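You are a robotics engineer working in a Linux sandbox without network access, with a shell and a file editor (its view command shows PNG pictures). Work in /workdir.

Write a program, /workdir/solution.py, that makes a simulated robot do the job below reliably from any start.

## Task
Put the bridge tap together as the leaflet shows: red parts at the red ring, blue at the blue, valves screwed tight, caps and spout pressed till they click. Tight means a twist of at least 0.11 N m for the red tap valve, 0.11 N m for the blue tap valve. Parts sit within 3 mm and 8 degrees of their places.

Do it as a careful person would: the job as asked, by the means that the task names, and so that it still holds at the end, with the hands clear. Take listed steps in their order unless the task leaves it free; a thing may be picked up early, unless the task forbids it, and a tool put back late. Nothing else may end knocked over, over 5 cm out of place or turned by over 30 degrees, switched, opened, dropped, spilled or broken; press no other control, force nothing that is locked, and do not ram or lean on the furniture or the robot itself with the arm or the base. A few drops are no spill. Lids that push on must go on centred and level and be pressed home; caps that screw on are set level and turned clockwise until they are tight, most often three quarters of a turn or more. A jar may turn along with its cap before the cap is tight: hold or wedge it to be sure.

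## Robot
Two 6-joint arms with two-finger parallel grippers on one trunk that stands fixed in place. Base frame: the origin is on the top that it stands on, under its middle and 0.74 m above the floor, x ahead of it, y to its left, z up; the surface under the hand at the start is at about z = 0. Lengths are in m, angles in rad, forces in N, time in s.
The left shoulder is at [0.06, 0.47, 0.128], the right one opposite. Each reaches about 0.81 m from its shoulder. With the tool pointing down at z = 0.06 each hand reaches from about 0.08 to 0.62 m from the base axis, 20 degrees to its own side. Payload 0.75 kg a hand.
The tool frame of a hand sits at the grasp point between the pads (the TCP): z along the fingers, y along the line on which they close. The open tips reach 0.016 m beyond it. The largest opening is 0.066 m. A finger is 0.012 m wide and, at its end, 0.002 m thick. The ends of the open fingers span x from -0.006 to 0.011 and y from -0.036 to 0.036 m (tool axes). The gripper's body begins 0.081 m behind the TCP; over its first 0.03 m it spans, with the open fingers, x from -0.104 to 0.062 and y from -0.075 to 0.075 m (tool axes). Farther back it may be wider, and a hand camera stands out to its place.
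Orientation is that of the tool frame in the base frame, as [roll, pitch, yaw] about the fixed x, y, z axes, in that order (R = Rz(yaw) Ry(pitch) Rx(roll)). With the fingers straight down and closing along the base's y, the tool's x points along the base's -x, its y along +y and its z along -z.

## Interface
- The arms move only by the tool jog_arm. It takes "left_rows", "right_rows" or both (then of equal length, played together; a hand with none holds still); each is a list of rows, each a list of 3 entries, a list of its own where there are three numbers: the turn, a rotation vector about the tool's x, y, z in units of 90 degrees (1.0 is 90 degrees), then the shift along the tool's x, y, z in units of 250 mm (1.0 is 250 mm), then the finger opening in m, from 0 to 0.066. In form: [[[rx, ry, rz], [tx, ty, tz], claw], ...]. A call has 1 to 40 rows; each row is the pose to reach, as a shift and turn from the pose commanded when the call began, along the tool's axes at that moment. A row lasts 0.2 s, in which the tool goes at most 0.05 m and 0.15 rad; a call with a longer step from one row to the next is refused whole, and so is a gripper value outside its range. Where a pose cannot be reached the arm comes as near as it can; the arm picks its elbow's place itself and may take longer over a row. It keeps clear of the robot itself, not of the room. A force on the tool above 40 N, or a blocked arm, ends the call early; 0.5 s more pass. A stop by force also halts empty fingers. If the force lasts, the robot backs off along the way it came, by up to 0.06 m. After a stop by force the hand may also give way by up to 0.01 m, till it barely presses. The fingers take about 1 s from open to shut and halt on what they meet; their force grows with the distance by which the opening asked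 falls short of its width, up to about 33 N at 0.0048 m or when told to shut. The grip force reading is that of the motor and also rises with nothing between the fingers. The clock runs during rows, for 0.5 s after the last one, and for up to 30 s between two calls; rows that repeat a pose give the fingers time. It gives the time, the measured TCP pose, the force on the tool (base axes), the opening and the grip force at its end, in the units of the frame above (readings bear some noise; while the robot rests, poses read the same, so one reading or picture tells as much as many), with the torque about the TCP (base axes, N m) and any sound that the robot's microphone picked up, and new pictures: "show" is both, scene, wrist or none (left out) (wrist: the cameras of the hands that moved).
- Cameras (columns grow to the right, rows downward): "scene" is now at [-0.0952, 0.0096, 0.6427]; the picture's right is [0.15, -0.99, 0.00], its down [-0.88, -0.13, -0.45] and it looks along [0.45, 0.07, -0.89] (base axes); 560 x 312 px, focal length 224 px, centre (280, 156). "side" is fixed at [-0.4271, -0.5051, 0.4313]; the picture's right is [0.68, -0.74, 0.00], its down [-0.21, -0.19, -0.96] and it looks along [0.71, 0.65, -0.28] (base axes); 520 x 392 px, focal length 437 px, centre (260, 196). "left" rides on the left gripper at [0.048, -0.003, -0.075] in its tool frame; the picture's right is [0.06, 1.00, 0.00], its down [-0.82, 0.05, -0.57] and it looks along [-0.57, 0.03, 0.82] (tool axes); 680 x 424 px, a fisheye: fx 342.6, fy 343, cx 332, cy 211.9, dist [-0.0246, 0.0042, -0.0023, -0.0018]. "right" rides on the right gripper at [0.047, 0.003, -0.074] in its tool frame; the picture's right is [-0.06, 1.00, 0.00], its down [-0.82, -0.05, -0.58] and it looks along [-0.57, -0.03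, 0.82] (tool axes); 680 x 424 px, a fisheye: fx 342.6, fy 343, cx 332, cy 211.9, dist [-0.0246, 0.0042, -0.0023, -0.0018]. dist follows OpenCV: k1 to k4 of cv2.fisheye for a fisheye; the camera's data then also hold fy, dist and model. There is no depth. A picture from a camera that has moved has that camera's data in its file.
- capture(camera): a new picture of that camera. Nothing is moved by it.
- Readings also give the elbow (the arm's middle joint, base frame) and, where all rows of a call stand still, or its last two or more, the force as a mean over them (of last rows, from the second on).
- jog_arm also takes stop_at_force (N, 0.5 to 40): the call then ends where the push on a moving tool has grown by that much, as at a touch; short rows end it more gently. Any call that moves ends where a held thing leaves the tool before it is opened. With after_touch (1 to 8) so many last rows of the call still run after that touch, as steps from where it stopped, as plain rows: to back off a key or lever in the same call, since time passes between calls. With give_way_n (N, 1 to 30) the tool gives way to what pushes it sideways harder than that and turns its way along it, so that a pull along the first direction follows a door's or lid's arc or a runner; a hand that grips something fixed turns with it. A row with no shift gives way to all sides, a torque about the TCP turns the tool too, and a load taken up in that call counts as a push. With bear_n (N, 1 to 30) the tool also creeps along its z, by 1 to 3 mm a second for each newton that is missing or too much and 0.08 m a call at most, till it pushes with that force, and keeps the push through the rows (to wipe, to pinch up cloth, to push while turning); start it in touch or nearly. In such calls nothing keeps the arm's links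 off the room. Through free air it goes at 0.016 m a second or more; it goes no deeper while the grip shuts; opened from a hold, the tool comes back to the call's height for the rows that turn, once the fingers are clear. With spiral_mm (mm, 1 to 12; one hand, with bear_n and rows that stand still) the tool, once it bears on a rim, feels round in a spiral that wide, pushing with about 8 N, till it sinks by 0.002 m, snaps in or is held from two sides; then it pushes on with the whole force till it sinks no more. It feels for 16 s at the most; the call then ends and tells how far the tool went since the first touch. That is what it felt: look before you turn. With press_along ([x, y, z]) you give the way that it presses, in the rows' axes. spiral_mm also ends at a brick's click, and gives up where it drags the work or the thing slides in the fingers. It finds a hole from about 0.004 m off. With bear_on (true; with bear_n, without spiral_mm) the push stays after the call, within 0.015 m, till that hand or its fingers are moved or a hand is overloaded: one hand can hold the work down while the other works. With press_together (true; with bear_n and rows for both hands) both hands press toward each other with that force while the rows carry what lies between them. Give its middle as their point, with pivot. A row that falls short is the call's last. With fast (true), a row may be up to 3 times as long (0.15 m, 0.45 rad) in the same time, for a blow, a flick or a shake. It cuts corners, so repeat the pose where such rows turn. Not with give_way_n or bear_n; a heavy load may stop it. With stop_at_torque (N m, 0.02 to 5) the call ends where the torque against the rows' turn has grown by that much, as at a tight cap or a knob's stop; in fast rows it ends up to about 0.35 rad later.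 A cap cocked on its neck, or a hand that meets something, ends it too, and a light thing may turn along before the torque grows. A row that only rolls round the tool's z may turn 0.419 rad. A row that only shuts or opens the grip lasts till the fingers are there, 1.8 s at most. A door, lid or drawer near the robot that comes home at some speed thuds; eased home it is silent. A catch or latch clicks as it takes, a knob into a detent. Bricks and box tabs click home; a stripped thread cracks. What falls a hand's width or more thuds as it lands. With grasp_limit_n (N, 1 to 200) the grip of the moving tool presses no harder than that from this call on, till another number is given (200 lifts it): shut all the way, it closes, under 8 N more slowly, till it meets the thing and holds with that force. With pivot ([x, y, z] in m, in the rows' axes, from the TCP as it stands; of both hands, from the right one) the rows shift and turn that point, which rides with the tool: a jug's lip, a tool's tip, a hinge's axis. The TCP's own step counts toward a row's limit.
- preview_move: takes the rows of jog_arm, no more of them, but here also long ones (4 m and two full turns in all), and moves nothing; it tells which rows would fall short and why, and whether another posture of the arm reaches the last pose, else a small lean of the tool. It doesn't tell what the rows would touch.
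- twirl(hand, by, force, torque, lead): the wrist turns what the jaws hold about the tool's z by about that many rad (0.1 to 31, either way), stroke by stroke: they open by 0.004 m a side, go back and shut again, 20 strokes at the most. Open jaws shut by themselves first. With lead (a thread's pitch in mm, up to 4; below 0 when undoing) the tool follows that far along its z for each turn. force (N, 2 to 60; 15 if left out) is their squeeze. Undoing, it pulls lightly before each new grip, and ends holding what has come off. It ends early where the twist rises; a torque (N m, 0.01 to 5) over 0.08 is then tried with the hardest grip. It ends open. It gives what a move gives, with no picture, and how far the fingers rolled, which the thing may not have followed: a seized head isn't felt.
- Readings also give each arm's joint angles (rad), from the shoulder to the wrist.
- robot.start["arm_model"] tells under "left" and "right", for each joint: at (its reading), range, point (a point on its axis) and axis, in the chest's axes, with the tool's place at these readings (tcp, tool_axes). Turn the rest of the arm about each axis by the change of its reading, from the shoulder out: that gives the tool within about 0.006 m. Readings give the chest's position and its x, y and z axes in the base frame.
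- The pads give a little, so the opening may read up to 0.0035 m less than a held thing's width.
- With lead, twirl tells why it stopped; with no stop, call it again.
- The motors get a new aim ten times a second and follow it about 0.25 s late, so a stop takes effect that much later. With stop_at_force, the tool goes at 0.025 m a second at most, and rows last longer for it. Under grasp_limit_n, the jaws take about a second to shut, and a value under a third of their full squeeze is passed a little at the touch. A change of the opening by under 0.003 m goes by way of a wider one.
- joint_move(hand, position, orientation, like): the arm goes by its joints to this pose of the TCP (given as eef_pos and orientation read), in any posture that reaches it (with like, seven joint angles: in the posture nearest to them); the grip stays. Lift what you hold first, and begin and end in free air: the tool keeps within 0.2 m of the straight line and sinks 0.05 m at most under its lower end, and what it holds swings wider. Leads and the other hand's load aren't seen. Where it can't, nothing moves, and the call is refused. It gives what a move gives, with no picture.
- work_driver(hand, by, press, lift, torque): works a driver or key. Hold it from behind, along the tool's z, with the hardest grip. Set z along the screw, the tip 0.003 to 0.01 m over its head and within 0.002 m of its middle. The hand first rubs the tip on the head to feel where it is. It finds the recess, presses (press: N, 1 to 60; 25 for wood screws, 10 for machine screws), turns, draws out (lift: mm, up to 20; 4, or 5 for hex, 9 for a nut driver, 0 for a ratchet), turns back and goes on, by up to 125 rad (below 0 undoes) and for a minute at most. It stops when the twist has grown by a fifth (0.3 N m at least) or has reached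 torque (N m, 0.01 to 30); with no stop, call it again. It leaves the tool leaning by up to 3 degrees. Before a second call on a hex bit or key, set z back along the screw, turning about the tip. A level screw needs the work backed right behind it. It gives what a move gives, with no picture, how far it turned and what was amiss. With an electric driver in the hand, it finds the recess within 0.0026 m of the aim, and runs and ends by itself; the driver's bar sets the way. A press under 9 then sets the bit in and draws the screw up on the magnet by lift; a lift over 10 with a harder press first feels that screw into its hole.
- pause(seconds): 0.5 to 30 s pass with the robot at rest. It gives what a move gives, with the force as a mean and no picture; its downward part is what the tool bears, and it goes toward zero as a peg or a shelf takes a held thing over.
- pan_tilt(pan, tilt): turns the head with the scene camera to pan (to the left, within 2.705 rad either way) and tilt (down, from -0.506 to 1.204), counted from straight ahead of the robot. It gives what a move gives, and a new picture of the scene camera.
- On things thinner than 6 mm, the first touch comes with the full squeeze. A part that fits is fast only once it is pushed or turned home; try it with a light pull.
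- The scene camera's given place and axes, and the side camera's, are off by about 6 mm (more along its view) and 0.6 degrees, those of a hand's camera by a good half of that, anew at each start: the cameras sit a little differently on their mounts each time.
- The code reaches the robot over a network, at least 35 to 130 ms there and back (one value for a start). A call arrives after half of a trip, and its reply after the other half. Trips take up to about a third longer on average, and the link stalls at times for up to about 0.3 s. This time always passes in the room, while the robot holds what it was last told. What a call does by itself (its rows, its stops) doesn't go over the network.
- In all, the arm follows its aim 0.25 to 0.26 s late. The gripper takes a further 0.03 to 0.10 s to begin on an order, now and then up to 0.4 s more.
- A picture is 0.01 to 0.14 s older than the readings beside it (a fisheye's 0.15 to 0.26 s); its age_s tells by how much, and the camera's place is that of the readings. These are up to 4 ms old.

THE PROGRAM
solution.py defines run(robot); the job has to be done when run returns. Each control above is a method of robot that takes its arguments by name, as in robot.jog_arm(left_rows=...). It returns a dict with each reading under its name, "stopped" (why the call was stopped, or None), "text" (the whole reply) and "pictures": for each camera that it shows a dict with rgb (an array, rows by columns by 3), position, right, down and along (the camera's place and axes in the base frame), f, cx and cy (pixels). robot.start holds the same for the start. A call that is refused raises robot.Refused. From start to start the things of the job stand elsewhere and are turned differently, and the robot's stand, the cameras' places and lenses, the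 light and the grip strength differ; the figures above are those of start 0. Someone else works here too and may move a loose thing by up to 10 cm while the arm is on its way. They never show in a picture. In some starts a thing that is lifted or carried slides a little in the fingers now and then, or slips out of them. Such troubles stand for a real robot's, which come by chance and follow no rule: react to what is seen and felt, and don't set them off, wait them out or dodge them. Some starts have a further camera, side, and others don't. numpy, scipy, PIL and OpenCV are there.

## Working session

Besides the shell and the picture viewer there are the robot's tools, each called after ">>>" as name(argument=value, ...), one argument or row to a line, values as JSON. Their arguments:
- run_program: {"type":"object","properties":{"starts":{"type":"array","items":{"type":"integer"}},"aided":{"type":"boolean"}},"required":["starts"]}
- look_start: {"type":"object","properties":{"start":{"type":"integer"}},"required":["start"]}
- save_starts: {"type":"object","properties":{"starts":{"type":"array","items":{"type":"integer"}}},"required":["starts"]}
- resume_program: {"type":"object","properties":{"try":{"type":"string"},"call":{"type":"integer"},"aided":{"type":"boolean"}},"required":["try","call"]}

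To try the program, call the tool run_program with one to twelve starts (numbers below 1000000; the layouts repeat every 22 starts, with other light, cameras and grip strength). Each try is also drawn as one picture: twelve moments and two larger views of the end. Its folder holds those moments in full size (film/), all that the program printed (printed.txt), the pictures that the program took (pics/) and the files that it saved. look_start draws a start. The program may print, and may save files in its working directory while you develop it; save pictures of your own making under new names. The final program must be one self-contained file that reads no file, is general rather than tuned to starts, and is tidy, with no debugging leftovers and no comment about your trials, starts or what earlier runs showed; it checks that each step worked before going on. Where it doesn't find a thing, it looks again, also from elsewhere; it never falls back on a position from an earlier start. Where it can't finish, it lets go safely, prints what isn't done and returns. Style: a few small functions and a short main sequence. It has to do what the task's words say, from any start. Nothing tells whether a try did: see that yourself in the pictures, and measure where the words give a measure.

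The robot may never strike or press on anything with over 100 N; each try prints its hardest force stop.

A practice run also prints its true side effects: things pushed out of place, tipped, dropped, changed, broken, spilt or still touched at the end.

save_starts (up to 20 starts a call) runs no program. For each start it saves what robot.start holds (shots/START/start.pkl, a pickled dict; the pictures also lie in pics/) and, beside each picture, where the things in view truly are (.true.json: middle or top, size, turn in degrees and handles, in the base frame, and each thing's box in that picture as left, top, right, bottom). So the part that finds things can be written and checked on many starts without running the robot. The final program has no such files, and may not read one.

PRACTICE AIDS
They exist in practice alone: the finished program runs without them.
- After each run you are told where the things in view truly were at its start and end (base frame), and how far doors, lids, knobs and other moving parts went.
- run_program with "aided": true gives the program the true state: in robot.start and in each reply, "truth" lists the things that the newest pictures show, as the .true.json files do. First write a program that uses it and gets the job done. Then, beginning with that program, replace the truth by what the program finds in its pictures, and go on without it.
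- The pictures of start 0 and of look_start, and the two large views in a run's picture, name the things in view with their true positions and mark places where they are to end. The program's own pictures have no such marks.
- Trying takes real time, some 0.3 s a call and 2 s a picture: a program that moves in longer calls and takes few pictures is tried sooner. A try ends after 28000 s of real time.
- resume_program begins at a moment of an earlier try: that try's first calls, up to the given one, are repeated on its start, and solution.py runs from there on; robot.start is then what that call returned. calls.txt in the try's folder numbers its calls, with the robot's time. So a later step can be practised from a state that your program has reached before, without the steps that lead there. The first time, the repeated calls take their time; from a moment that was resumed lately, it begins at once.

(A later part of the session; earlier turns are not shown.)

```bash
cd /workdir; cat src/40_arm.py; cat dev/rec2.py dev/res.py
```

```text
# ---------------------------------------------------------------- the arms

UPPER_ARM, FOREARM, HAND, CRANK = 0.30585, 0.3, 0.1997, 0.19595
SHOULDERS = {"left": np.array([0.06, 0.47, 0.128]), "right": np.array([0.06, -0.47, 0.128])}
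LOWEST, HIGHEST = np.array([(-2.9, 2.9), (-1.7, 1.17), (0.55, 3.0), (-2.1, 2.1), (0.2, 2.1), (-2.95, 2.95)]).T
PARKED = np.array([0, -0.31, 1.65, 0, 1.8, 0])
OPEN = 0.066


def eased(rows):
    """Shares of a way that takes so many rows at full pace, with a slow start and end."""
    steps = np.r_[0.3, np.ones(int(rows)), 0.5, 0.2, 0.05]
    return np.cumsum(steps) / steps.sum()


class Arm:
    """One arm. Its poses and joints are true ones: the readings with the joints' offsets and the shoulder's shift added."""

    def __init__(self, robot, name, errors):
        self.robot, self.name, self.reply = robot, name, robot.start
        self.shoulder = SHOULDERS[name]
        self.offsets, self.shift, self.slack, self.trim = errors[:6], errors[6:], np.zeros(3), np.zeros(3)
        self.aim, self.sure, self.goal, self.claw = self.read_pose, False, self.joints, OPEN
        self.given_mount = self.mount = inverse(self.read_pose) @ camera_pose(robot.start["pictures"][name])
        self.load, self.shunned = None, []

    def forward(self, joints):
        waist, lift, bend, twist, pitch, roll = np.moveaxis(joints, -1, 0)
        return (frame(self.shoulder + self.shift) @ about("z", waist) @ about("y", lift + CRANK) @ frame(UPPER_ARM * UP)
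                @ about("y", bend - CRANK) @ frame(FOREARM * UP)
                @ about("z", twist) @ about("y", pitch) @ about("z", roll) @ frame(HAND * UP))

    def solve(self, pose):
        """The joints for a pose; where it is too far, those of the stretched arm."""
        wrist = origin(pose) - HAND * pose[..., :3, 2] - self.shoulder - self.shift
        bend = np.arccos(np.clip((length(wrist) ** 2 - UPPER_ARM ** 2 - FOREARM ** 2) / (2 * UPPER_ARM * FOREARM), -1, 1))
        lift = (np.arctan2(length(wrist[..., :2]), wrist[..., 2])
                - np.arctan2(FOREARM * np.sin(bend), UPPER_ARM + FOREARM * np.cos(bend)))
        hand = about("y", -lift - bend) @ about("z", -bearing(wrist)) @ pose
        return np.stack([bearing(wrist), lift - CRANK, bend + CRANK, bearing(hand[..., 2]), lean(hand),
                         np.arctan2(hand[..., 2, 1], -hand[..., 2, 0])], -1)

    def effort(self, poses):
        """How awkward poses are for this arm: endless beyond its joints' ranges, high where it is stretched or has failed."""
        joints = self.solve(poses)
        _, _, bend, twist, _, roll = np.moveaxis(joints, -1, 0)
        effort = (np.maximum(1.5 - bend, 0) / 0.4) ** 2 + 0.5 * twist ** 2 + 0.05 * roll ** 2
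        effort += sum(12 * np.exp(-length(difference(poses, pose) / np.repeat([0.03, 0.4], 3)) ** 2) for pose in self.shunned)
        play = np.minimum(joints - LOWEST, HIGHEST - joints).min(-1)
        return np.where(play > 0, effort + 8 * np.maximum(1 - play / 0.18, 0) ** 2, np.inf)

    def reading(self, what):
        return self.reply[f"{self.name}_{what}"]

    @property
    def read_pose(self):
        return frame(self.reading("eef_pos"), Rotation.from_euler("xyz", self.reading("orientation")).as_rotvec())

    @property
    def joints(self):
        return self.solve(frame(self.shift) @ self.read_pose) + self.offsets

    @property
    def pose(self):
        return self.forward(self.joints)

    @property
    def lag(self):
        return origin(self.pose) - origin(self.forward(self.goal))

    @property
    def cloud(self):
        return hand_cloud(self.claw) if self.load is None else np.r_[hand_cloud(self.load.kind.width), self.load.cloud[::5]]

    @property
    def bulk(self):
        """Points around the hand, its load and the forearm, as far as the other arm has to keep off."""
        waist, lift = self.joints[:2]
        elbow = self.shoulder + apply(about("z", waist) @ about("y", lift + CRANK), UPPER_ARM * UP)
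        forearm = polyline([origin(backed(self.pose, HAND)), elbow], 0.02)
        shell = unit(lattice((-1, -1, -1), (1, 1, 1), 1))[:, None]
        return np.concatenate([*(apply(self.pose, self.cloud[::2]) + 0.025 * shell), *(forearm + 0.065 * shell)])

    def aim_for(self, joints):
        """What to ask for, so that weight and friction leave the arm there; slack is the way each big joint last turned."""
        out = UPPER_ARM * np.sin(joints[1] + CRANK) + FOREARM * np.sin(joints[1] + joints[2])
        sag = 1e-3 * (np.array([0, 43 * out, 8]) - self.slack * (1.2, 31 * out, 7))
        return frame(self.trim - self.shift) @ self.forward(joints - self.offsets - np.r_[sag, 0, 0, 0])

    def follow(self, path, **options):
        """Goes through joint values. Tells whether nothing stopped it."""
        aims = [self.aim]
        for joints in path:
            self.slack = np.clip(self.slack + (joints - self.goal)[:3] / 0.002, -1, 1)
            self.goal = joints
            step = difference(self.aim_for(joints), aims[-1])
            count = int(max(length(step[:3]) / 0.047, length(step[3:]) / 0.145)) + 1
            aims.extend(nudged(aims[-1], np.outer(np.arange(1, count + 1) / count, step)))
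        for first in range(0, len(aims) - 1, 40):
            rows = [[(step[3:] / (np.pi / 2)).tolist(), (step[:3] / 0.25).tolist(), float(self.claw)]
                    for step in difference(np.array(aims[first + 1:first + 41]), aims[first])]
            self.reply = self.robot.jog_arm(**{f"{self.name}_rows": rows}, **options)
            if self.reply["stopped"] or "out of reach" in self.reply["text"]:
                self.aim, self.sure, self.goal, self.trim = self.read_pose, False, self.joints, np.zeros(3)
                return False
        self.aim = aims[-1]
        return True

    def line(self, pose, pace=0.02):
        """Goes straight to a pose, at most pace a row."""
        start = self.forward(self.goal)
        step = difference(pose, start)
        shares = eased(max(length(step[:3]) / pace, length(step[3:]) / 0.1))
        arrived = self.follow(self.solve(nudged(start, np.outer(shares, step))))
        self.check_load()
        if not arrived:
            raise Trouble(f"the {self.name} hand was held up")

    def paced(self, corners):
        """Joint values along straight legs between some, a row apart."""
        path = polyline(corners, 0.05)
        steps = difference(self.forward(path[1:]), self.forward(path[:-1]))
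        rows = np.r_[0, np.cumsum(np.maximum(length(steps[:, :3]) / (0.025 if self.load else 0.04), length(steps[:, 3:]) / 0.13))]
        return np.transpose([np.interp(eased(rows[-1]) * rows[-1], rows, joint) for joint in path.T])

    def correct(self, share=0.7):
        """In free air: from the next move on, makes up for what the tool has come to rest beside its goal."""
        self.trim = self.trim - np.multiply(share, self.lag)

    def reset(self):
        """In free air: gives the robot an aim that is known, if it takes one there."""
        self.goal, self.slack, self.trim = self.joints, np.zeros(3), np.zeros(3)
        aim = self.aim_for(self.goal)
        with contextlib.suppress(self.robot.Refused):
            self.reply = self.robot.joint_move(hand=self.name, position=origin(aim).tolist(), like=list(self.reading("joint angles")),
                                               orientation=Rotation.from_matrix(aim[:3, :3]).as_euler("xyz").tolist())
            self.aim, self.sure = aim, True

    def grip(self, opening):
        self.claw = opening
        self.follow([self.goal])
        return self.reading("grip_width")

    def check_load(self):
        if self.load and self.reading("grip_width") < 0.004:
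            lost, self.load = self.load, None
            raise Trouble(f"the {lost.kind.name} has left the fingers")

    def look(self):
        """A new view of the hand's camera, without the fingers."""
        picture = self.robot.capture(camera=self.name)["pictures"][self.name]
        readings = self.solve(frame(self.shift) @ camera_pose(picture) @ inverse(self.given_mount))
        tool = self.forward(readings + self.offsets)
        view = View(picture, tool @ self.mount)
        view.readings, view.tool = readings, tool
        for side in (1, -1):
            corners = view.pixels(apply(tool, (FINGER_COVER + (0, self.reading("grip_width") / 2, 0)) * (1, side, 1)))
            view.hide(cv2.fillPoly(np.zeros(view.free.shape, np.uint8), [corners.astype(np.int32)], 1))
        return view

    def look_at_load(self, spread):
        """Measures how the load sits in the fingers. Gives the view, without the load."""
        view, shape = self.look(), self.load.kind.shape
        fit = best_fit([view], shape, view.tool @ self.load.pose, spread, view.tool @ frame(0.01 * UP))
        if fit.quality < 0.18:
            raise Trouble(f"the {self.load.kind.name} does not sit right in the fingers")
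        self.load.pose = inverse(view.tool) @ fit.pose
        view.hide(view.painted(shape, fit.pose))
        return view

    def find_mount(self):
        """Measures where the camera sits on the hand by the outline of the open fingers."""
        view = View(self.robot.capture(camera=self.name)["pictures"][self.name], self.given_mount)
        fit = Fit([view], Fingers(self.reading("grip_width")), np.eye(4), (3, 3, 4, 0.3, 0.3, 0.3))
        self.mount = inverse(fit.pose) @ self.given_mount


# ======================= dev harness
import pickle, builtins, time, traceback, sys
np.set_printoptions(precision=1, suppress=True, linewidth=200)
NPIC={}; LOG=[]; FITS=[]; OUT=open('out.txt','w'); KEEP={}; VIEWS={}; CUR={}
def note(*a): builtins.print(*a,file=OUT,flush=True)
def print(*a):
    builtins.print('#%d'%len(LOG),*a); note('PRINT',*a)
def pstr(p): return '%s lean %.1f@%.0f yaw %.1f'%(origin(p)*1e3,lean(p)/DEG,bearing(p[:,2])/DEG,bearing(p[:,0])/DEG)
def dstr(d): return '%s %s'%(d[:3]*1e3,np.degrees(d[3:]))
SKIP=('stops so far','time_s','left_','right_','chest','head pan','left joints','right joints')
class Rec:
    def __init__(s, robot):
        s.r=robot; s.start=robot.start; s.Refused=robot.Refused
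        LOG.append(('start',{},robot.start))
    def __getattr__(s,name):
        f=getattr(s.r,name)
        def g(**k):
            if len(LOG)>MAXCALLS: raise RuntimeError('too many calls')
            out=f(**k)
            for c,p in out.get('pictures',{}).items(): NPIC[c]=NPIC.get(c,0)+1; p['id']='%s%d'%(c[0].upper(),NPIC[c]); p['call']=len(LOG)
            LOG.append((name,k,{**out,'pictures':{c:{a:b for a,b in p.items() if a!='rgb'} for c,p in out.get('pictures',{}).items()}}))
            h=k.get('hand') or ('left' if 'left_rows' in k else 'right' if 'right_rows' in k else None)
            extra=[l for l in out['text'].split('\n') if not l.startswith(SKIP)] if h else ''
            opts={a:b for a,b in k.items() if not a.endswith('rows') and a not in('position','orientation','like','hand')}
            if h:
                A=CUR['bench'].arms[h=='right']; A.reply=out
                note('  #%d t%.0f'%(len(LOG)-1,out['time_s']),name[:5]*(name!='jog_arm'),h[0],len(k.get(h+'_rows',())),opts or '',origin(A.pose)*1e3,'lag',A.lag*1e3,'F',np.array(out[h+'_force']),'Tz',out[h+'_ft_torque'][2],'w%.1f'%(out[h+'_grip_width']*1e3),extra or '')
            else: note('  #%d'%(len(LOG)-1),name,*[p['id'] for p in out.get('pictures',{}).values()],'heard' in out['text'] and out['text'][out['text'].index('heard'):][:30] or '')
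            return out
        return g
_vinit=View.__init__
def vinit(self,picture,pose):
    _vinit(self,picture,pose); VIEWS[picture.get('id')]=({a:b for a,b in picture.items() if a!='rgb'},pose)
View.__init__=vinit
SHAPES={globals()[n]:n for n in 'BODY BOARD VALVE SHROUD HEAD CAP SPOUT SPOUT_ON_STAND'.split()}
TN=dict(VALVE='tap valve',SHROUD='shroud',HEAD='head',CAP='index',SPOUT='spout',BODY='body')
def truth_near(name,p,call):
    T=[t for t in LOG[call][2].get('truth') or [] if TN.get(name,'?') in t['name']]
    if not T: return ''
    t=min(T,key=lambda t:length(p-t['centre'])); return 'TRUE d%s yaw %s tilt %s z %s'%((p-t['centre'])*1e3,t['yaw'],t['tilt'],t['foot_top_z'][0])
def true_body(call):
    for _,_,o in LOG[call::-1]:
        for t in o.get('truth') or []:
            if 'body' in t['name']: return on_table(*t['centre'][:2],t['yaw']*DEG)
    return np.eye(4)
_finit=Fit.__init__
def finit(self,views,shape,*a,**k):
    _finit(self,views,shape,*a,**k); fr=sys._getframe(1)
    while fr.f_code.co_name.startswith(('<','best_fit')): fr=fr.f_back
    who=fr.f_code.co_name; name=SHAPES.get(shape,'tap'); ids=[v.lens['id'] for v in views]
    FITS.append(dict(ids=ids,label=who+' '+name,q=self.quality,pix=[self.contour(v)[0].astype(np.float32) for v in views],pose=self.pose,cams=[v.pose for v in views],guess=self.guess,pivot=self.pivot,spread=self.spread))
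    if who not in('recognise','find_fixture'):
        note('   fit',who,name,*ids,'q%.2f'%self.quality,pstr(self.pose),'chg',dstr(self.change[:6]*self.spread),truth_near(name,apply((true_body(views[-1].lens['call']) if who in('watch','measure') else np.eye(4))@self.pose,shape.middle),views[-1].lens['call']) if name in TN else '')
Fit.__init__=finit
_likeness=likeness
def likeness(fit,spots):
    e=_likeness(fit,spots); FITS[-1]['e']=e; return e
_recognise=recognise
def recognise(spots):
    height=spots[0].height; views=[s.view for s in spots]; n=len(FITS); p=_recognise(spots); F=sorted([f for f in FITS[n:] if 'e' in f],key=lambda f:-f['e']); last=FITS[-1]; del FITS[n:]; FITS.append(last if 'e' not in last else F[0])
    KEEP.setdefault('rec',[]).append(dict(ids=[v.lens['id'] for v in views],free=[np.packbits(v.free>0) for v in views],spots=[(s.colour,s.pixels.astype(np.int16)) for s in spots],height=height))
    note('   RECOG',*[v.lens['id'] for v in views],spots[0].colour,'h%.0f'%(height*1e3),p and (p.kind.name+' '+pstr(p.pose)+' q%.2f '%FITS[-1]['q']+truth_near(SHAPES[p.kind.shape],p.middle,views[-1].lens['call'])),*['|%s %d q%.2f e%d'%(f['label'][10:],lean(f['pose'])/DEG,f['q'],f['e']) for f in F[:4]])
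    return p
def traced(name,show):
    f=globals()[name]
    def g(*a,**k):
        note('==',name,show(*a) if show else ''); return f(*a,**k)
    globals()[name]=g
for n in 'survey look_around examine set_down thread_on screw_tight measure watch adjust recover'.split(): traced(n,None)
def pk(p): return (p.kind.name,p.colour,p.pose,p.fast)
def snap(b): return dict(state=b.state.copy(),doubt=b.doubt.copy(),mounted=[(c,pk(p)) for (k,c),p in b.mounted.items()],parts=[pk(p) for p in b.parts],board=b.fixtures.get(BOARD),stand=b.fixtures.get(STAND),walls=b.walls[b.walls[:,2]==0],mount=[a.mount for a in b.arms])
traced('install',lambda b,k,c,p:KEEP.setdefault('check',{}).update({len(LOG)-1:snap(b)}) or '%s %s @%d'%(c,k.name,len(LOG)-1))
traced('take_hold',lambda b,a,p,g:'%s %s %s grasp z%.0f az%.0f tilt%.0f'%(a.name,p.kind.name,pstr(p.pose),g[2,3]*1e3,bearing(g[:,1])/DEG-90,p.kind.tilts[np.abs(p.kind.grasps-g).sum((1,2)).argmin()]/DEG))
_plan=plan
def plan(*a):
    t=time.process_time(); w=_plan(*a); note('   PLAN cost %.1f'%w[0],w[2].name,w[4] is not None and pstr(w[4]),'cpu %.0f'%(time.process_time()-t)); return w
_binit=Bench.__init__
def binit(self,robot): _binit(self,robot); CUR['bench']=self
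Bench.__init__=binit
MAXCALLS=1300
main=run
def run(robot):
    r=Rec(robot); t=time.process_time()
    try: main(r)
    except Exception: note(traceback.format_exc()); builtins.print(traceback.format_exc()[-300:])
    finally:
        note('cpu',time.process_time()-t); B=CUR['bench']; KEEP['state']=B.state; KEEP['mount']=[a.mount for a in B.arms]
        pickle.dump(dict(log=LOG,fits=FITS,views=VIEWS,keep=KEEP),open('log.pkl','wb'))


def restore(robot,run,call):
    import glob
    L=pickle.load(open(glob.glob('/workdir/runs/'+run)[0]+'/log.pkl','rb')); now=robot.start; robot.start=L['log'][0][2]
    b=Bench(robot); robot.start=now; K={k.name:k for k in KINDS}; un=lambda p:Part(K[p[0]],*p[1:])
    if 'check' in L['keep']: S=L['keep']['check'][call]
    else:
        F={f['label']:f['pose'] for f in L['fits'][::-1]}
        S=dict(state=L['keep']['state'],doubt=b.doubt/10+1e-6*np.eye(21),mount=L['keep']['mount'],board=F['measure_fixture BOARD'],stand=F['measure_fixture SPOUT_ON_STAND'],walls=lattice((.53,-.25,0),(.53,.25,0),.012),
               parts=[('spout','grey',F['measure_stand SPOUT'],False)],mounted=[(c,(k.name,c,raised(p@k.seats[0],-.006*(k is VALVES)),True)) for k,c,p in STEPS[:8]])
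    b.state[:]=S['state']; b.doubt=S['doubt']; b.body_seen=True; b.fixtures={BOARD:S['board'],STAND:S['stand']}; b.parts=list(map(un,S['parts']))
    b.walls=(S['walls'][:,None]+lattice((0,0,0),(0,0,.27),.012)).reshape(-1,3); b.mounted={(K[p[0]],c):un(p) for c,p in S['mounted']}; b.mount(None)
    for a,m in zip(b.arms,S['mount']):
        a.mount=m; a.reply=now; a.goal=a.joints; a.aim=a.read_pose
        if length(a.goal-PARKED)<.1: a.goal=PARKED
    return b
def main(robot):
    bench=restore(robot,*FROM)
    for step in STEPS[len(bench.mounted):]: install(bench,*step)
    bench.park()
```

```bash
cd /workdir; cat src/50_bench.py src/60_survey.py
```

```text
# ---------------------------------------------------------------- the bench

ARM_BASE = MM * apply(about("z", circle(120)), polyline([(117, 0, 0), (117, 0, 82), (65, 0, 82), (65, 0, 145)], 8)).reshape(-1, 3)
MAST = MM * np.r_[lattice((-30, -30, 0), (30, 30, 650), 12), lattice((-45, -45, 0), (45, 45, 60), 12)]
ROBOT = np.concatenate([MAST] + [ARM_BASE + shoulder * (1, 1, 0) for shoulder in SHOULDERS.values()])


def on_table(x, y, yaw):
    return frame([x, y, 0], yaw * UP)


def cramp(obstacles, poses, cloud, floor):
    """For each pose, a cost that grows as a hand comes near to the obstacles or the floor, and leaps where it would touch."""
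    points = apply(poses, cloud)
    gaps = np.minimum(obstacles.query(points, distance_upper_bound=0.035)[0], points[..., 2] - floor + 0.007)
    room = (gaps - 0.003 - 0.06 * length(cloud[:, ::2] - (0.003, 0.016))).min(-1)
    return 4 * np.maximum(1 - room / 0.009, 0) ** 2 + 20 * (room < 0)


class Bench:
    """The robot and what is known of the table. A Kalman filter holds the arms' errors and the body's place."""

    def __init__(self, robot):
        self.robot = robot
        self.state = np.zeros(21)
        self.doubt = np.diag(np.r_[[0.015, 0.02, 0.02, 0.05, 0.05, 0.05, 0.004, 0.002, 0.005] * 2, 0, 0, 0] ** 2)
        self.arms = [Arm(robot, "left", self.state[:9]), Arm(robot, "right", self.state[9:18])]
        self.tap, self.mounted, self.parts, self.fixtures = BODY, {}, [], {}
        self.walls, self.body_seen = np.zeros((0, 3)), False

    @property
    def body(self):
        return on_table(*self.state[18:])

    def guess_body(self, pose):
        self.state[18:] = *origin(pose)[:2], bearing(pose[:, 0])
        self.doubt[18:], self.doubt[:, 18:] = 0, 0
        self.doubt[18:, 18:] = np.diag([0.01, 0.01, 0.04]) ** 2

    def learn(self, arm, fit):
        """Takes in a sighting of the body."""
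        view, first = fit.views[0], 9 * self.arms.index(arm)
        seen = inverse(view.tool) @ fit.pose

        def mismatch(state):
            tool = frame(state[first + 6:first + 9] - arm.shift) @ arm.forward(view.readings + state[first:first + 6])
            return difference(tool @ seen, on_table(*state[18:]))

        noise = fit.doubt + np.diag(np.repeat([0.7 * MM, 0.25 * DEG], 3) ** 2)
        state = self.state
        for _ in range(3):
            effect = np.transpose([mismatch(state + step) - mismatch(state) for step in 1e-5 * np.eye(21)]) / 1e-5
            gain = self.doubt @ effect.T @ np.linalg.inv(effect @ self.doubt @ effect.T + noise)
            state = self.state - gain @ (mismatch(state) + effect @ (self.state - state))
        self.state[:] = state
        self.doubt -= gain @ effect @ self.doubt

    def mount(self, step, part=None):
        """Makes a part that is on the body a piece of the tap; the one that was so for this step counts as loose again."""
        if earlier := self.mounted.pop(step, None):
            self.parts.append(dataclasses.replace(earlier, pose=self.body @ earlier.pose))
        if part:
            self.parts.remove(part)
            self.mounted[step] = dataclasses.replace(part, pose=inverse(self.body) @ part.pose)
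        tubes = [tube.moved(piece.pose) for piece in self.mounted.values() for tube in piece.kind.shape.tubes]
        self.tap = Shape(BODY.tubes + tubes, BODY.boxes)

    def other(self, arm):
        return self.arms[arm is self.arms[0]]

    def nearest_arm(self, place):
        return min(self.arms, key=lambda arm: length(place - arm.shoulder))

    def obstacles(self, above=0.016, arms=()):
        clouds = [apply(pose, shape.cloud) for shape, pose in {**self.fixtures, self.tap: self.body}.items()]
        points = np.concatenate(clouds + [part.cloud for part in self.parts] + [self.walls, ROBOT] + [arm.bulk for arm in arms])
        return KDTree(points[points[:, 2] > above])

    def costs(self, arm, kind, poses, floor=0.0):
        """How hard it is for an arm to take or leave a part with its tool at these poses."""
        distinct, index = np.unique(poses.round(6).reshape(-1, 4, 4) + 0, axis=0, return_inverse=True)
        stations = [distinct, raised(distinct, kind.lift), backed(distinct, 0.05)]
        costs = np.mean([arm.effort(station) for station in stations], 0)
        hand, obstacles = hand_cloud(kind.opening), self.obstacles(max(floor + 0.004, 0.016))
        costs[apply(distinct, hand[::7])[..., 2].min(-1) < floor - 0.005] = np.inf
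        able = np.isfinite(costs)
        costs[able] += np.max([cramp(obstacles, station[able], hand, floor) for station in stations], 0)
        return costs[index].reshape(poses.shape[:-2])

    def route(self, arm, joints):
        """The shortest of some ways over the things that keeps well clear of them."""
        def exits(end):
            back = arm.solve(backed(arm.forward(end), 0.06))
            return [[end]] + [[end, start, start - np.eye(6)[1] * rise] for start in (end, back) for rise in (0.07, 0.15, 0.3, 0.6)]

        paths = sorted((arm.paced(out + back[::-1]) for out in exits(arm.goal) for back in exits(joints)), key=len)
        obstacles, cloud, costs = self.obstacles(arms=[self.other(arm)]), arm.cloud, []
        for path in paths:
            poses = arm.forward(polyline(path, 0.03))
            near_end = np.min([length(difference(poses, end) * np.repeat([1, 0.1], 3)) for end in poses[[0, -1]]], 0)
            sunk = raised(poses, -np.minimum(near_end / 4, 0.012))
            costs.append((cramp(obstacles, sunk, cloud, 0.01) * np.minimum(near_end / 0.02, 1)).max() + 0.05 * len(path))
            if min(costs) <= 0.05 * len(path):
                break
        return paths[np.argmin(costs)]

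    def go(self, arm, joints):
        for _ in range(3):
            if not arm.sure:
                arm.reset()
            arm.trim = np.zeros(3)
            arrived = arm.follow(self.route(arm, joints))
            arm.check_load()
            if arrived and arm.sure:
                return
        arm.shunned.append(arm.forward(joints))
        raise Trouble(f"the {arm.name} hand does not get where it should")

    def park(self, but=None):
        for arm in self.arms:
            if arm is not but and not arm.load and not np.allclose(arm.goal, PARKED):
                self.go(arm, PARKED)

    def travel(self, arm, pose):
        self.park(but=arm)
        self.go(arm, arm.solve(pose))

    def look_at(self, arm, place, earlier=(), distance=0.12, slant=0.5):
        """A view of a place by an empty hand, from another side than the earlier views."""
        self.park(but=arm)
        poses = products(pointing(place, circle(20), np.arange(-1, 5) / 4), backed(frame([0.02, 0, 0]), distance + np.arange(4) * 0.035))
        rays, obstacles = origin(poses @ arm.mount) - place, self.obstacles(arms=[self.other(arm)])
        costs = arm.effort(poses) + 2 * cramp(obstacles, raised(poses, -0.01), hand_cloud(OPEN), 0.09)
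        costs += length(rays) / 0.03 + ((np.arccos(unit(rays)[:, 2]) - slant) / 0.25) ** 2
        costs += 8 * (obstacles.query(place + np.multiply.outer(np.linspace(0.3, 1, 20), rays))[0].min(0) < 0.018)
        for view in earlier:
            costs += 25 * np.maximum(1 - length(unit(rays) - unit(origin(view.pose) - place)) / 0.85, 0) ** 2
        if not np.isfinite(costs.min()):
            raise Trouble("a place is out of the hands' sight")
        arm.claw = OPEN
        self.travel(arm, poses[costs.argmin()])
        return arm.look()

    def look_twice(self, arm, place, *stance):
        first = self.look_at(arm, place, (), *stance)
        return [first, self.look_at(arm, place, [first], *stance)]


# ---------------------------------------------------------------- looking the bench over

def get_ready(bench):
    """Lifts the hands out of the scene camera's view and measures their cameras' mounts."""
    for arm in bench.arms:
        arm.reset()
        arm.follow(arm.paced([arm.goal, arm.goal - 0.15 * np.eye(6)[1], PARKED]))
        arm.find_mount()


def ring_vote(fit):
    """By how many pixels the rings' colours agree with the fitted body's sides."""
    view, vote = fit.views[0], 0
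    for (colour, post), other in zip(POSTS.items(), reversed(POSTS)):
        ring = (view.painted(RING, fit.pose @ post) > 0) & (view.free > 0)
        vote += view.tints[colour][ring].sum() - view.tints[other][ring].sum()
    return vote


def measure_body(bench, guess):
    """Both hands look at the body from several sides: that tells its place, its sides and the arms' errors."""
    bench.guess_body(guess)
    vote = 0
    for arm in bench.arms:
        views, sightings = [], 0
        while sightings < 4:
            if len(views) == 8:
                raise Trouble("the tap's body is not found")
            views.append(bench.look_at(arm, apply(bench.body, 0.07 * UP), views[-3:], 0.11 if sightings else 0.16))
            spread = (6, 6, 6, 1.5, 1.5, 2) if sightings else (10, 10, 10, 3, 3, 3)
            fit = Fit(views[-1:], bench.tap, bench.body, spread, backed(arm.pose, HAND))
            if fit.quality > 0.33:
                bench.learn(arm, fit)
                sightings, vote = sightings + 1, vote + ring_vote(fit)
    if abs(vote) < 100:
        raise Trouble("the rings' colours can't be told")
    bench.state[-1] += np.pi * (vote < 0)
    bench.body_seen = True


def measure_fixture(bench, shape, guess):
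    middle = apply(guess, shape.tubes[0].grid.mean((0, 1)))
    return Fit(bench.look_twice(bench.nearest_arm(middle), middle, 0.2), shape, guess, (10, 10, 5, 0.7, 0.7, 2))


def measure_stand(bench, spout):
    """Measures the spout's stand, and whether the spout is on it."""
    stand = measure_fixture(bench, SPOUT_ON_STAND, spout.pose)
    fit = Fit(stand.views, SPOUT, stand.pose, (1, 1, 1, 0.5, 0.5, 2))
    if fit.quality > 0.27:
        spout.pose, bench.fixtures[STAND] = fit.pose, stand.pose
    else:
        bench.parts.remove(spout)


def spots_left(bench, view):
    """Hides what is known in a view and gives the spots that remain."""
    for shape, pose in [(bench.tap, bench.body)] + [(part.kind.shape, part.pose) for part in bench.parts]:
        view.hide(view.painted(shape, pose), 7)
    return spots_in(view)


def examine(bench, place):
    """Looks at a place from several sides and notes the part that lies there. Gives other spots that show beside it."""
    views, spots, pair = [], [], []
    while not pair and len(views) < 2 + any(length(spot.place - place) < 0.04 for spot in spots):
        views.append(bench.look_at(bench.nearest_arm(place), place, views))
        views[-1].hide(views[-1].painted(BOARD, bench.fixtures[BOARD]), 5)
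        new = spots_left(bench, views[-1])
        pair, spots = same_spot(spots, new, place), spots + new
    if not pair or length((pair[0].place - place)[:2]) > 0.04:
        return pair[:1]
    part = recognise(pair)
    if part and all(length(part.middle - other.middle) > 0.015 for other in bench.parts):
        bench.parts.append(part)
    return [spot for spot in spots_left(bench, views[-1]) if part and length(spot.place - place) < 0.08]


def inspect(bench, spots):
    """Examines each spot within reach that no known part accounts for."""
    tried, spots = [], sorted(spots, key=lambda spot: spot.place[1])
    while spots and len(tried) < 40:
        spot = spots.pop(0)
        place = spot.place
        in_reach = place[0] > -0.12 and abs(place[1] - 0.03) < 0.63 and length(place - bench.nearest_arm(place).shoulder) < 0.72
        if in_reach and not any(map(spot.shows, bench.parts)) and all(length(place - other) > 0.015 for other in tried):
            tried.append(place)
            spots = examine(bench, place) + spots


def survey(bench):
    """Finds what is new or has moved: roughly by the scene camera, then closely by the hands' cameras."""
    bench.park()
    picture = bench.robot.pan_tilt(pan=0, tilt=1.0)["pictures"]["scene"]
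    view = View(picture, camera_pose(picture))
    feet = view.places(view.grid[::3, ::3][bulky(view)[::3, ::3]], 0)
    bench.walls = (feet[abs(feet[:, 0] - 0.55) < 0.15, None] + lattice((0, 0, 0), (0, 0, 0.27), 0.012)).reshape(-1, 3)
    body = find_fixture(view, bench.tap, 0, bench.body if bench.body_seen else None)
    board = find_fixture(view, BOARD, 0, bench.fixtures.get(BOARD))
    stand = find_fixture(view, SPOUT_ON_STAND, 0.014, bench.fixtures.get(STAND))
    bench.fixtures = {BOARD: board, STAND: stand, **bench.fixtures}
    spout = Part(SPOUTS, "grey", bench.fixtures[STAND] if stand is None else stand)
    if all(part.kind is not SPOUTS for part in [*bench.parts, *bench.mounted]):
        bench.parts.append(spout)
    if body is not None:
        measure_body(bench, body)
    if spout in bench.parts:
        measure_stand(bench, spout)
    if board is not None:
        bench.fixtures[BOARD] = measure_fixture(bench, BOARD, board).pose
    inspect(bench, spots_left(bench, view))


def look_around(bench):
    """Searches with the hands' cameras where the scene camera may not see."""
    spots = []
    for place in [origin(bench.body), *lattice((0.15, -0.25, 0), (0.45, 0.4, 0), 0.3)]:
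        for view in bench.look_twice(bench.nearest_arm(place), place, 0.22):
            spots += [spot for spot in spots_left(bench, view) if length(spot.place - place) < 0.25]
    inspect(bench, spots)


def is_in(pose, seat, kind):
    """Whether a part at that pose has found the way to its seat."""
    miss = origin(pose - seat)
    return length(miss[:2]) < 0.007 and miss[2] < 0.7 * kind.entry and lean(pose) < 10 * DEG


def find(bench, kind, colour, place):
    """The parts that may go to a place: the one that is on it, else the loose ones. If none is known, they are searched for."""
    for search in (None, survey, look_around):
        if search:
            search(bench)
        if parts := [part for part in bench.parts if part.kind is kind and part.colour in (colour, "grey")]:
            return [part for part in parts if length(origin(part.pose - bench.body @ place)[:2]) < 0.015] or parts
    raise Trouble(f"no loose {kind.name} is in sight")
```

```bash
cd /workdir; cat src/10_geometry.py src/20_shapes.py src/22_models.py
```

```text
import contextlib
import dataclasses
import functools
import itertools

import cv2
import numpy as np
from scipy import ndimage
from scipy.spatial import KDTree
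from scipy.spatial.transform import Rotation

MM = 1e-3
DEG = np.pi / 180
UP = np.array([0.0, 0.0, 1.0])


class Trouble(Exception):
    """A step did not work out."""


# ---------------------------------------------------------------- poses (4 x 4 matrices)

def frame(place=(0, 0, 0), turn=(0, 0, 0)):
    """The pose with this origin and rotation vector; takes stacks as well."""
    place, turn = np.broadcast_arrays(np.asarray(place, float), np.asarray(turn, float))
    pose = np.zeros(place.shape[:-1] + (4, 4))
    pose[..., :3, :3] = Rotation.from_rotvec(turn.reshape(-1, 3).copy()).as_matrix().reshape(place.shape + (3,))
    pose[..., :3, 3], pose[..., 3, 3] = place, 1
    return pose


def about(axis, angle):
    return frame(turn=np.multiply.outer(angle, np.eye(3)["xyz".index(axis)]))


def inverse(pose):
    return np.linalg.inv(pose)


def origin(pose):
    return pose[..., :3, 3]


def apply(pose, points):
    """Any points through one pose, or a list of points through each of a stack of poses."""
    return np.asarray(points) @ pose[..., :3, :3].swapaxes(-1, -2) + (origin(pose) if pose.ndim == 2 else pose[..., None, :3, 3])


def nudged(pose, change, pivot=None):
    """The pose shifted by change[:3] and turned by change[3:], in its own axes or the pivot's."""
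    step = frame(change[..., :3], change[..., 3:])
    return pose @ step if pivot is None else pivot @ step @ inverse(pivot) @ pose


def difference(pose, other):
    """The change that nudges other onto pose."""
    step = inverse(other) @ pose
    return np.concatenate([origin(step), Rotation.from_matrix(step[..., :3, :3]).as_rotvec()], -1)


def raised(pose, height):
    return frame(np.multiply.outer(height, UP)) @ pose


def backed(pose, distance):
    return pose @ frame(np.multiply.outer(distance, -UP))


def dot(vectors, others):
    return np.einsum("...i,...i", vectors, others)


def length(vectors):
    return np.sqrt(dot(vectors, vectors))


def unit(vectors):
    return vectors / (length(vectors)[..., None] + 1e-12)


def bearing(vector):
    return np.arctan2(vector[..., 1], vector[..., 0])


def lean(pose):
    """The angle between a pose's z axis and the vertical."""
    return np.arccos(np.clip(pose[..., 2, 2], -1, 1))


def wrapped(angle, period=2 * np.pi):
    return (angle + period / 2) % period - period / 2


def circle(count):
    return np.arange(count) * 2 * np.pi / count


def products(*stacks):
    """Every chain of one pose from each stack."""
    return functools.reduce(lambda a, b: (a.reshape(-1, 1, 4, 4) @ b).reshape(-1, 4, 4), stacks)


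def pointing(place, heading, tilt=0.0):
    """The tool at a place, fingers down and then raised by tilt toward the heading; one pose for each combination."""
    return products(frame(place), about("z", heading), about("y", np.pi - np.asarray(tilt)))


# ---------------------------------------------------------------- shapes of the things (mm)

class Tube:
    """A surface through a run of rings, each given by its pose and radius; weight is how much its contour counts, seen end on."""

    def __init__(self, poses, radii, weight=1.0):
        self.poses, self.radii, self.weight = poses, radii, weight
        spokes = about("z", np.linspace(0, 2 * np.pi, 41))[:, :3, 0]
        self.grid = origin(poses)[:, None] + radii[:, None, None] * np.einsum("kij,nj->kni", poses[:, :3, :3], spokes)
        self.normals = np.cross(self.grid[1:, 1:] - self.grid[:-1, :-1], self.grid[1:, :-1] - self.grid[:-1, 1:])
        course = unit(np.diff(self.grid[:, 0], axis=0))
        self.sharp = dot(course[1:], course[:-1]) < 0.75

    def moved(self, pose):
        return Tube(pose @ self.poses, self.radii, self.weight)

    def outline(self, eye):
        """The mesh's edges that are silhouettes or creases from there."""
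        grid = self.grid
        front = dot(eye - grid[1:, 1:], self.normals) > 0
        along = front != np.roll(front, 1, axis=1)
        around = (front[1:] != front[:-1]) | (front[1:] & self.sharp[:, None])
        return np.concatenate([np.stack([grid[:-1, :-1], grid[1:, :-1]], 2)[along],
                               np.stack([grid[1:-1, :-1], grid[1:-1, 1:]], 2)[around]])


class Shape:
    """Tubes, and boxes given by two corners."""

    def __init__(self, tubes, boxes=()):
        self.tubes, self.boxes = tubes, boxes
        self.discs = np.concatenate([tube.poses for tube in tubes])
        self.radii = np.concatenate([tube.radii for tube in tubes])
        rims = [MM * polyline([(a, b, z), (x, b, z), (x, y, z), (a, y, z), (a, b, z)], 15) for (a, b, _), (x, y, z) in boxes]
        self.edges = np.reshape([edge for rim in rims for edge in zip(rim, rim[1:])], (-1, 2, 3))
        self.cloud = np.concatenate([tube.grid[:, :-1:3].reshape(-1, 3) for tube in tubes]
                                    + [MM * lattice(low, high, 5) for low, high in boxes if high[2] > low[2]] + rims)
        self.middle, self.size = (self.cloud.max(0) + self.cloud.min(0)) / 2, np.ptp(self.cloud, axis=0).max()

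    def outline(self, eye):
        """Evenly spread points on the contours that show from there, and their directions."""
        pieces = [tube.outline(eye) for tube in self.tubes] + [self.edges]
        weights = [tube.weight ** abs(unit(apply(inverse(tube.poses[0]), eye))[2]) for tube in self.tubes] + [0.5]
        weights = np.repeat(weights, [len(piece) for piece in pieces])
        first, last = np.concatenate(pieces).transpose(1, 0, 2)
        run = np.r_[0, np.cumsum(weights * length(unit(last - eye) - unit(first - eye)))]
        count = int(np.clip(run[-1] / 0.008, 80, 450))
        share, index = np.modf(np.interp((np.arange(count) + 0.5) * run[-1] / count, run, np.arange(len(run))))
        course = (last - first)[index.astype(int)]
        points = first[index.astype(int)] + share[:, None] * course
        rays, axes, gaps = unit(eye - points), self.discs[:, :3, 2], origin(self.discs) - points[:, None]
        reach = dot(gaps, axes) / (rays @ axes.T + 1e-9)
        hidden = ((reach > MM) & (length(rays[:, None] * reach[..., None] - gaps) < self.radii - 0.2 * MM)).any(1)
        return points[~hidden], unit(course[~hidden])


def polyline(corners, step):
    """Points along the corners, at most a step apart."""
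    corners = np.asarray(corners, float)
    legs = [np.linspace(a, b, int(length(b - a) / step) + 1, endpoint=False) for a, b in zip(corners, corners[1:])]
    return np.concatenate(legs + [corners[-1:]])


def lattice(low, high, step):
    """Points that fill a box, at most a step apart."""
    ticks = [np.linspace(a, b, int(np.ceil((b - a) / step)) + 1) for a, b in zip(low, high)]
    return np.array(list(itertools.product(*ticks)))


def lathe(profile, pose=np.eye(4), weight=1.0):
    """A turned piece from its (radius, height) pairs."""
    radii, heights = polyline(profile, 4).T * MM
    return Tube(pose @ frame(np.outer(heights, UP)), radii, weight)


POSTS = {"blue": frame([0.075, 0, 0.0862]), "red": frame([-0.075, 0, 0.0862])}
SOCKET = frame([0, 0, 0.0942])
BODY = Shape([lathe([(27.3, -43), (27.3, -40.7), (20, -36)], post, 0.6) for post in POSTS.values()]
             + [lathe([(19, -36), (19, -10)], post, 0) for post in POSTS.values()]
             + [lathe([(20.1, -10), (20.1, 0), (10.3, 0), (10.3, -1)], post) for post in POSTS.values()]
             + [lathe([(16, -2), (16, 0), (9.35, 0), (9.35, -1)], SOCKET), lathe([(16, -40), (16, -2)], SOCKET, 0),
                lathe([(10, -60), (10, 60)], frame([0, 0, 0.063], [0, np.pi / 2, 0]), 0)],
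             [((-135, -80, 0), (135, 80, 38.8))])
RING = Shape([lathe([(20, -20), (20, -8)])])
BOARD = Shape([lathe([(11, 41), (10.5, 41), (10.5, 40)], frame([x, 0.085, 0])) for x in (-0.045, 0.045)]
              + [lathe([(3, 9), (3, 24), (0, 24)], frame([x, -0.085, 0])) for x in (-0.05, 0.05)],
              [((-125, -150, 9), (125, 150, 9)), ((-90, 60, 9), (90, 110, 41))])
VALVE = Shape([lathe([(0, 0), (6.5, 0), (8.3, 2), (8.4, 12)]), lathe([(8.4, 12), (8.4, 19), (9.8, 20), (9.8, 28)]),
               lathe([(9.8, 28), (12, 28), (12, 40), (11, 40)], weight=0),
               lathe([(11, 40), (10.7, 40), (10.7, 48), (9.8, 50), (8, 51), (3.9, 51)]),
               lathe([(4, 51), (4, 80), (3.6, 81.3), (2.8, 82), (0, 82)])])
SHROUD = Shape([lathe([(13.7, 1), (13.7, 0), (19, 0), (18.5, 17), (16.5, 22), (12, 25), (8, 26)]),
                lathe([(8, 26), (4.7, 26), (4.7, 25)], weight=5), lathe([(4.7, 26), (0, 26)]), lathe([(0, 0), (13.7, 0)])])
HEAD = Shape([lathe([(4.4, 1), (4.4, 0), (10, 0), (11.2, 3), (10.5, 16), (8.8, 20), (4.4, 20), (4.4, 19)]),
              lathe([(0, 0), (4.4, 0)]), lathe([(4.4, 20), (0, 20)])]
             + [lathe([(3.2, 11), (3, 18), (4.9, 25), (4.6, 27), (3, 29), (0, 29)],
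                      about("z", turn) @ frame([0, 0, 0.013], [0, np.pi / 2, 0])) for turn in circle(4) + np.pi / 4])
CAP = Shape([lathe([(4.2, 1), (4.2, 0), (9.6, 0), (9.6, 10.5), (8.4, 13.3), (5, 15), (0, 15.5)]), lathe([(0, 0), (4.2, 0)])])
ARCH = frame([0, -0.055, 0.112]) @ about("x", np.linspace(0, np.pi, 40)) @ frame([0, 0.055, 0])
SPOUT = Shape([lathe([(0, 0), (8, 0), (9, 1), (9, 29), (14, 29), (14, 38), (9, 44)], weight=2), lathe([(9, 44), (9, 112)]),
               Tube(ARCH, np.full(len(ARCH), 0.009)), lathe([(9, 0), (9, 7), (10.5, 7), (10.5, 26), (0, 26)], ARCH[-1])])
STAND = Shape([lathe([(10, 29), (9.5, 29), (9.5, 28)])],
              [((-165, -245, -5), (85, 55, -5)), ((-20, -20, -5), (20, 20, 29)), ((-12, -122, -5), (12, -98, 86))])
SPOUT_ON_STAND = Shape(SPOUT.tubes, STAND.boxes)

FINGER_EDGES = MM * np.array([[(14.3, 15.3, -15.7), (7.3, 1.2, 18.1)], [(7.3, 0.1, 16.0), (-1.3, 0.1, 15.9)],
                              [(-2.0, 0.1, 15.7), (-24.1, 6.2, -45.1)], [(6.8, 3.8, -26.1), (8.5, 7.0, -40.9)],
                              [(9.7, 6.6, -43.6), (15.5, 7.1, -49.6)], [(15.5, 7.9, -55.8), (3.5, 7.6, -55.9)]])
FINGER_COVER = MM * polyline([(-2, 0, 17), (7, 0, 19), (15, 15, -15), (19, 25, -28), (22, 45, -36), (22, 150, -36),
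                              (-100, 150, -90), (-42, 10, -90), (-24, 6, -45), (-2, 0, 17)], 8)


class Fingers:
    """The edges of the open fingers, in the tool's frame."""

    def __init__(self, opening):
        self.opening = opening

    def outline(self, eye):
        counts = (14, 6, 20, 5, 5, 6)
        points = np.concatenate([np.linspace(*edge, 2 * n + 1)[1::2] for edge, n in zip(FINGER_EDGES, counts)])
        course = np.repeat(unit(FINGER_EDGES[:, 1] - FINGER_EDGES[:, 0]), counts, axis=0)
        return [np.concatenate([half, half * (1, -1, 1)]) for half in (points + (0, self.opening / 2, 0), course)]


HAND_BOXES = [((-15, -75, -98), (15, 75, -72)), ((20, -10, -88), (62, 10, -72)), ((-112, -22, -135), (-65, 22, -92)),
              ((-65, -12, -128), (-20, 12, -85)), ((-35, -30, -230), (20, 30, -110))]


def hand_cloud(opening):
    """Points all over a hand, in the tool's frame."""
    back = np.r_[0:24:4, 24:90:9]
    low, high, thick = (np.interp(back, (0, 32, 66, 88), run) for run in ((-2, -14, -26, -20), (7, 15, 26, 20), (2, 15, 27, 35)))
    corners = itertools.product((low, (low + high) / 2, high), (back / 10, thick))
    finger = MM * np.concatenate([np.c_[x, y, 16 - back] for x, y in corners]) + (0, opening / 2, 0)
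    return np.concatenate([finger, finger * (1, -1, 1)] + [MM * lattice(*box, 24) for box in HAND_BOXES])


class Kind:
    """A kind of part: how it may lie, how it is held and how it goes on. Measures are given in mm and degrees.

    It is held at one of the heights in holds, where it has that width, with the fingertips reaching past by bite. Its foot
    goes to the height seat; higher by entry it meets what it goes on, and higher by lift it is well clear.
    imbalance is the cost of each grasp for the part's weight slowly turning it between the pads.
    """

    def __init__(self, name, shape, tips, width, holds, seat, entry, lift, turns=24, bite=4, coloured=False, clicks=False):
        self.name, self.shape, self.coloured, self.clicks = name, shape, coloured, clicks
        self.width, self.opening, self.entry, self.lift = MM * np.array([width, width + 17, entry, lift])
        self.tips = DEG * np.array(tips)
        self.seats = frame(MM * seat * UP) @ about("z", circle(turns) + np.pi / 4 * (turns == 4))
        tilts = np.arange(-30, 141, 10) * DEG
        grasps = pointing(MM * np.outer(holds, UP), circle(turns), tilts)
        self.tilts = np.resize(tilts, len(grasps))
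        self.grasps = grasps @ frame(np.outer(abs(np.sin(self.tilts)), 0.004 * UP) - MM * np.array([2.5, 0, 16 - bite]))
        self.imbalance = (np.cross(grasps[:, :3, 1], shape.middle)[:, 2] / 0.004) ** 2


VALVES = Kind("valve", VALVE, tips=(0, 90), width=22.5, holds=[37], seat=-22, entry=22, lift=42, coloured=True)
SHROUDS = Kind("shroud", SHROUD, tips=(0, 25, 90, 180), width=38, holds=[12], seat=0, entry=30, lift=68)
HEADS = Kind("cross head", HEAD, tips=(0, 28, 180), width=29, holds=[10], seat=26, entry=28, lift=42, turns=4)
CAPS = Kind("cap", CAP, tips=(0, 90, 137, 180), width=19, holds=[8.5], seat=46, entry=8, lift=23, coloured=True, clicks=True)
SPOUTS = Kind("spout", SPOUT, tips=(0, -90, 90), width=18, holds=[70, 85, 100], seat=-25, entry=25, lift=80, bite=12, clicks=True)
KINDS = (VALVES, SHROUDS, HEADS, CAPS, SPOUTS)


@dataclasses.dataclass(eq=False)
class Part:
    kind: Kind
    colour: str
    pose: np.ndarray
    fast: bool = False

    @property
    def middle(self):
        return apply(self.pose, self.kind.shape.middle)

    @property
    def cloud(self):
        return apply(self.pose, self.kind.shape.cloud)
```

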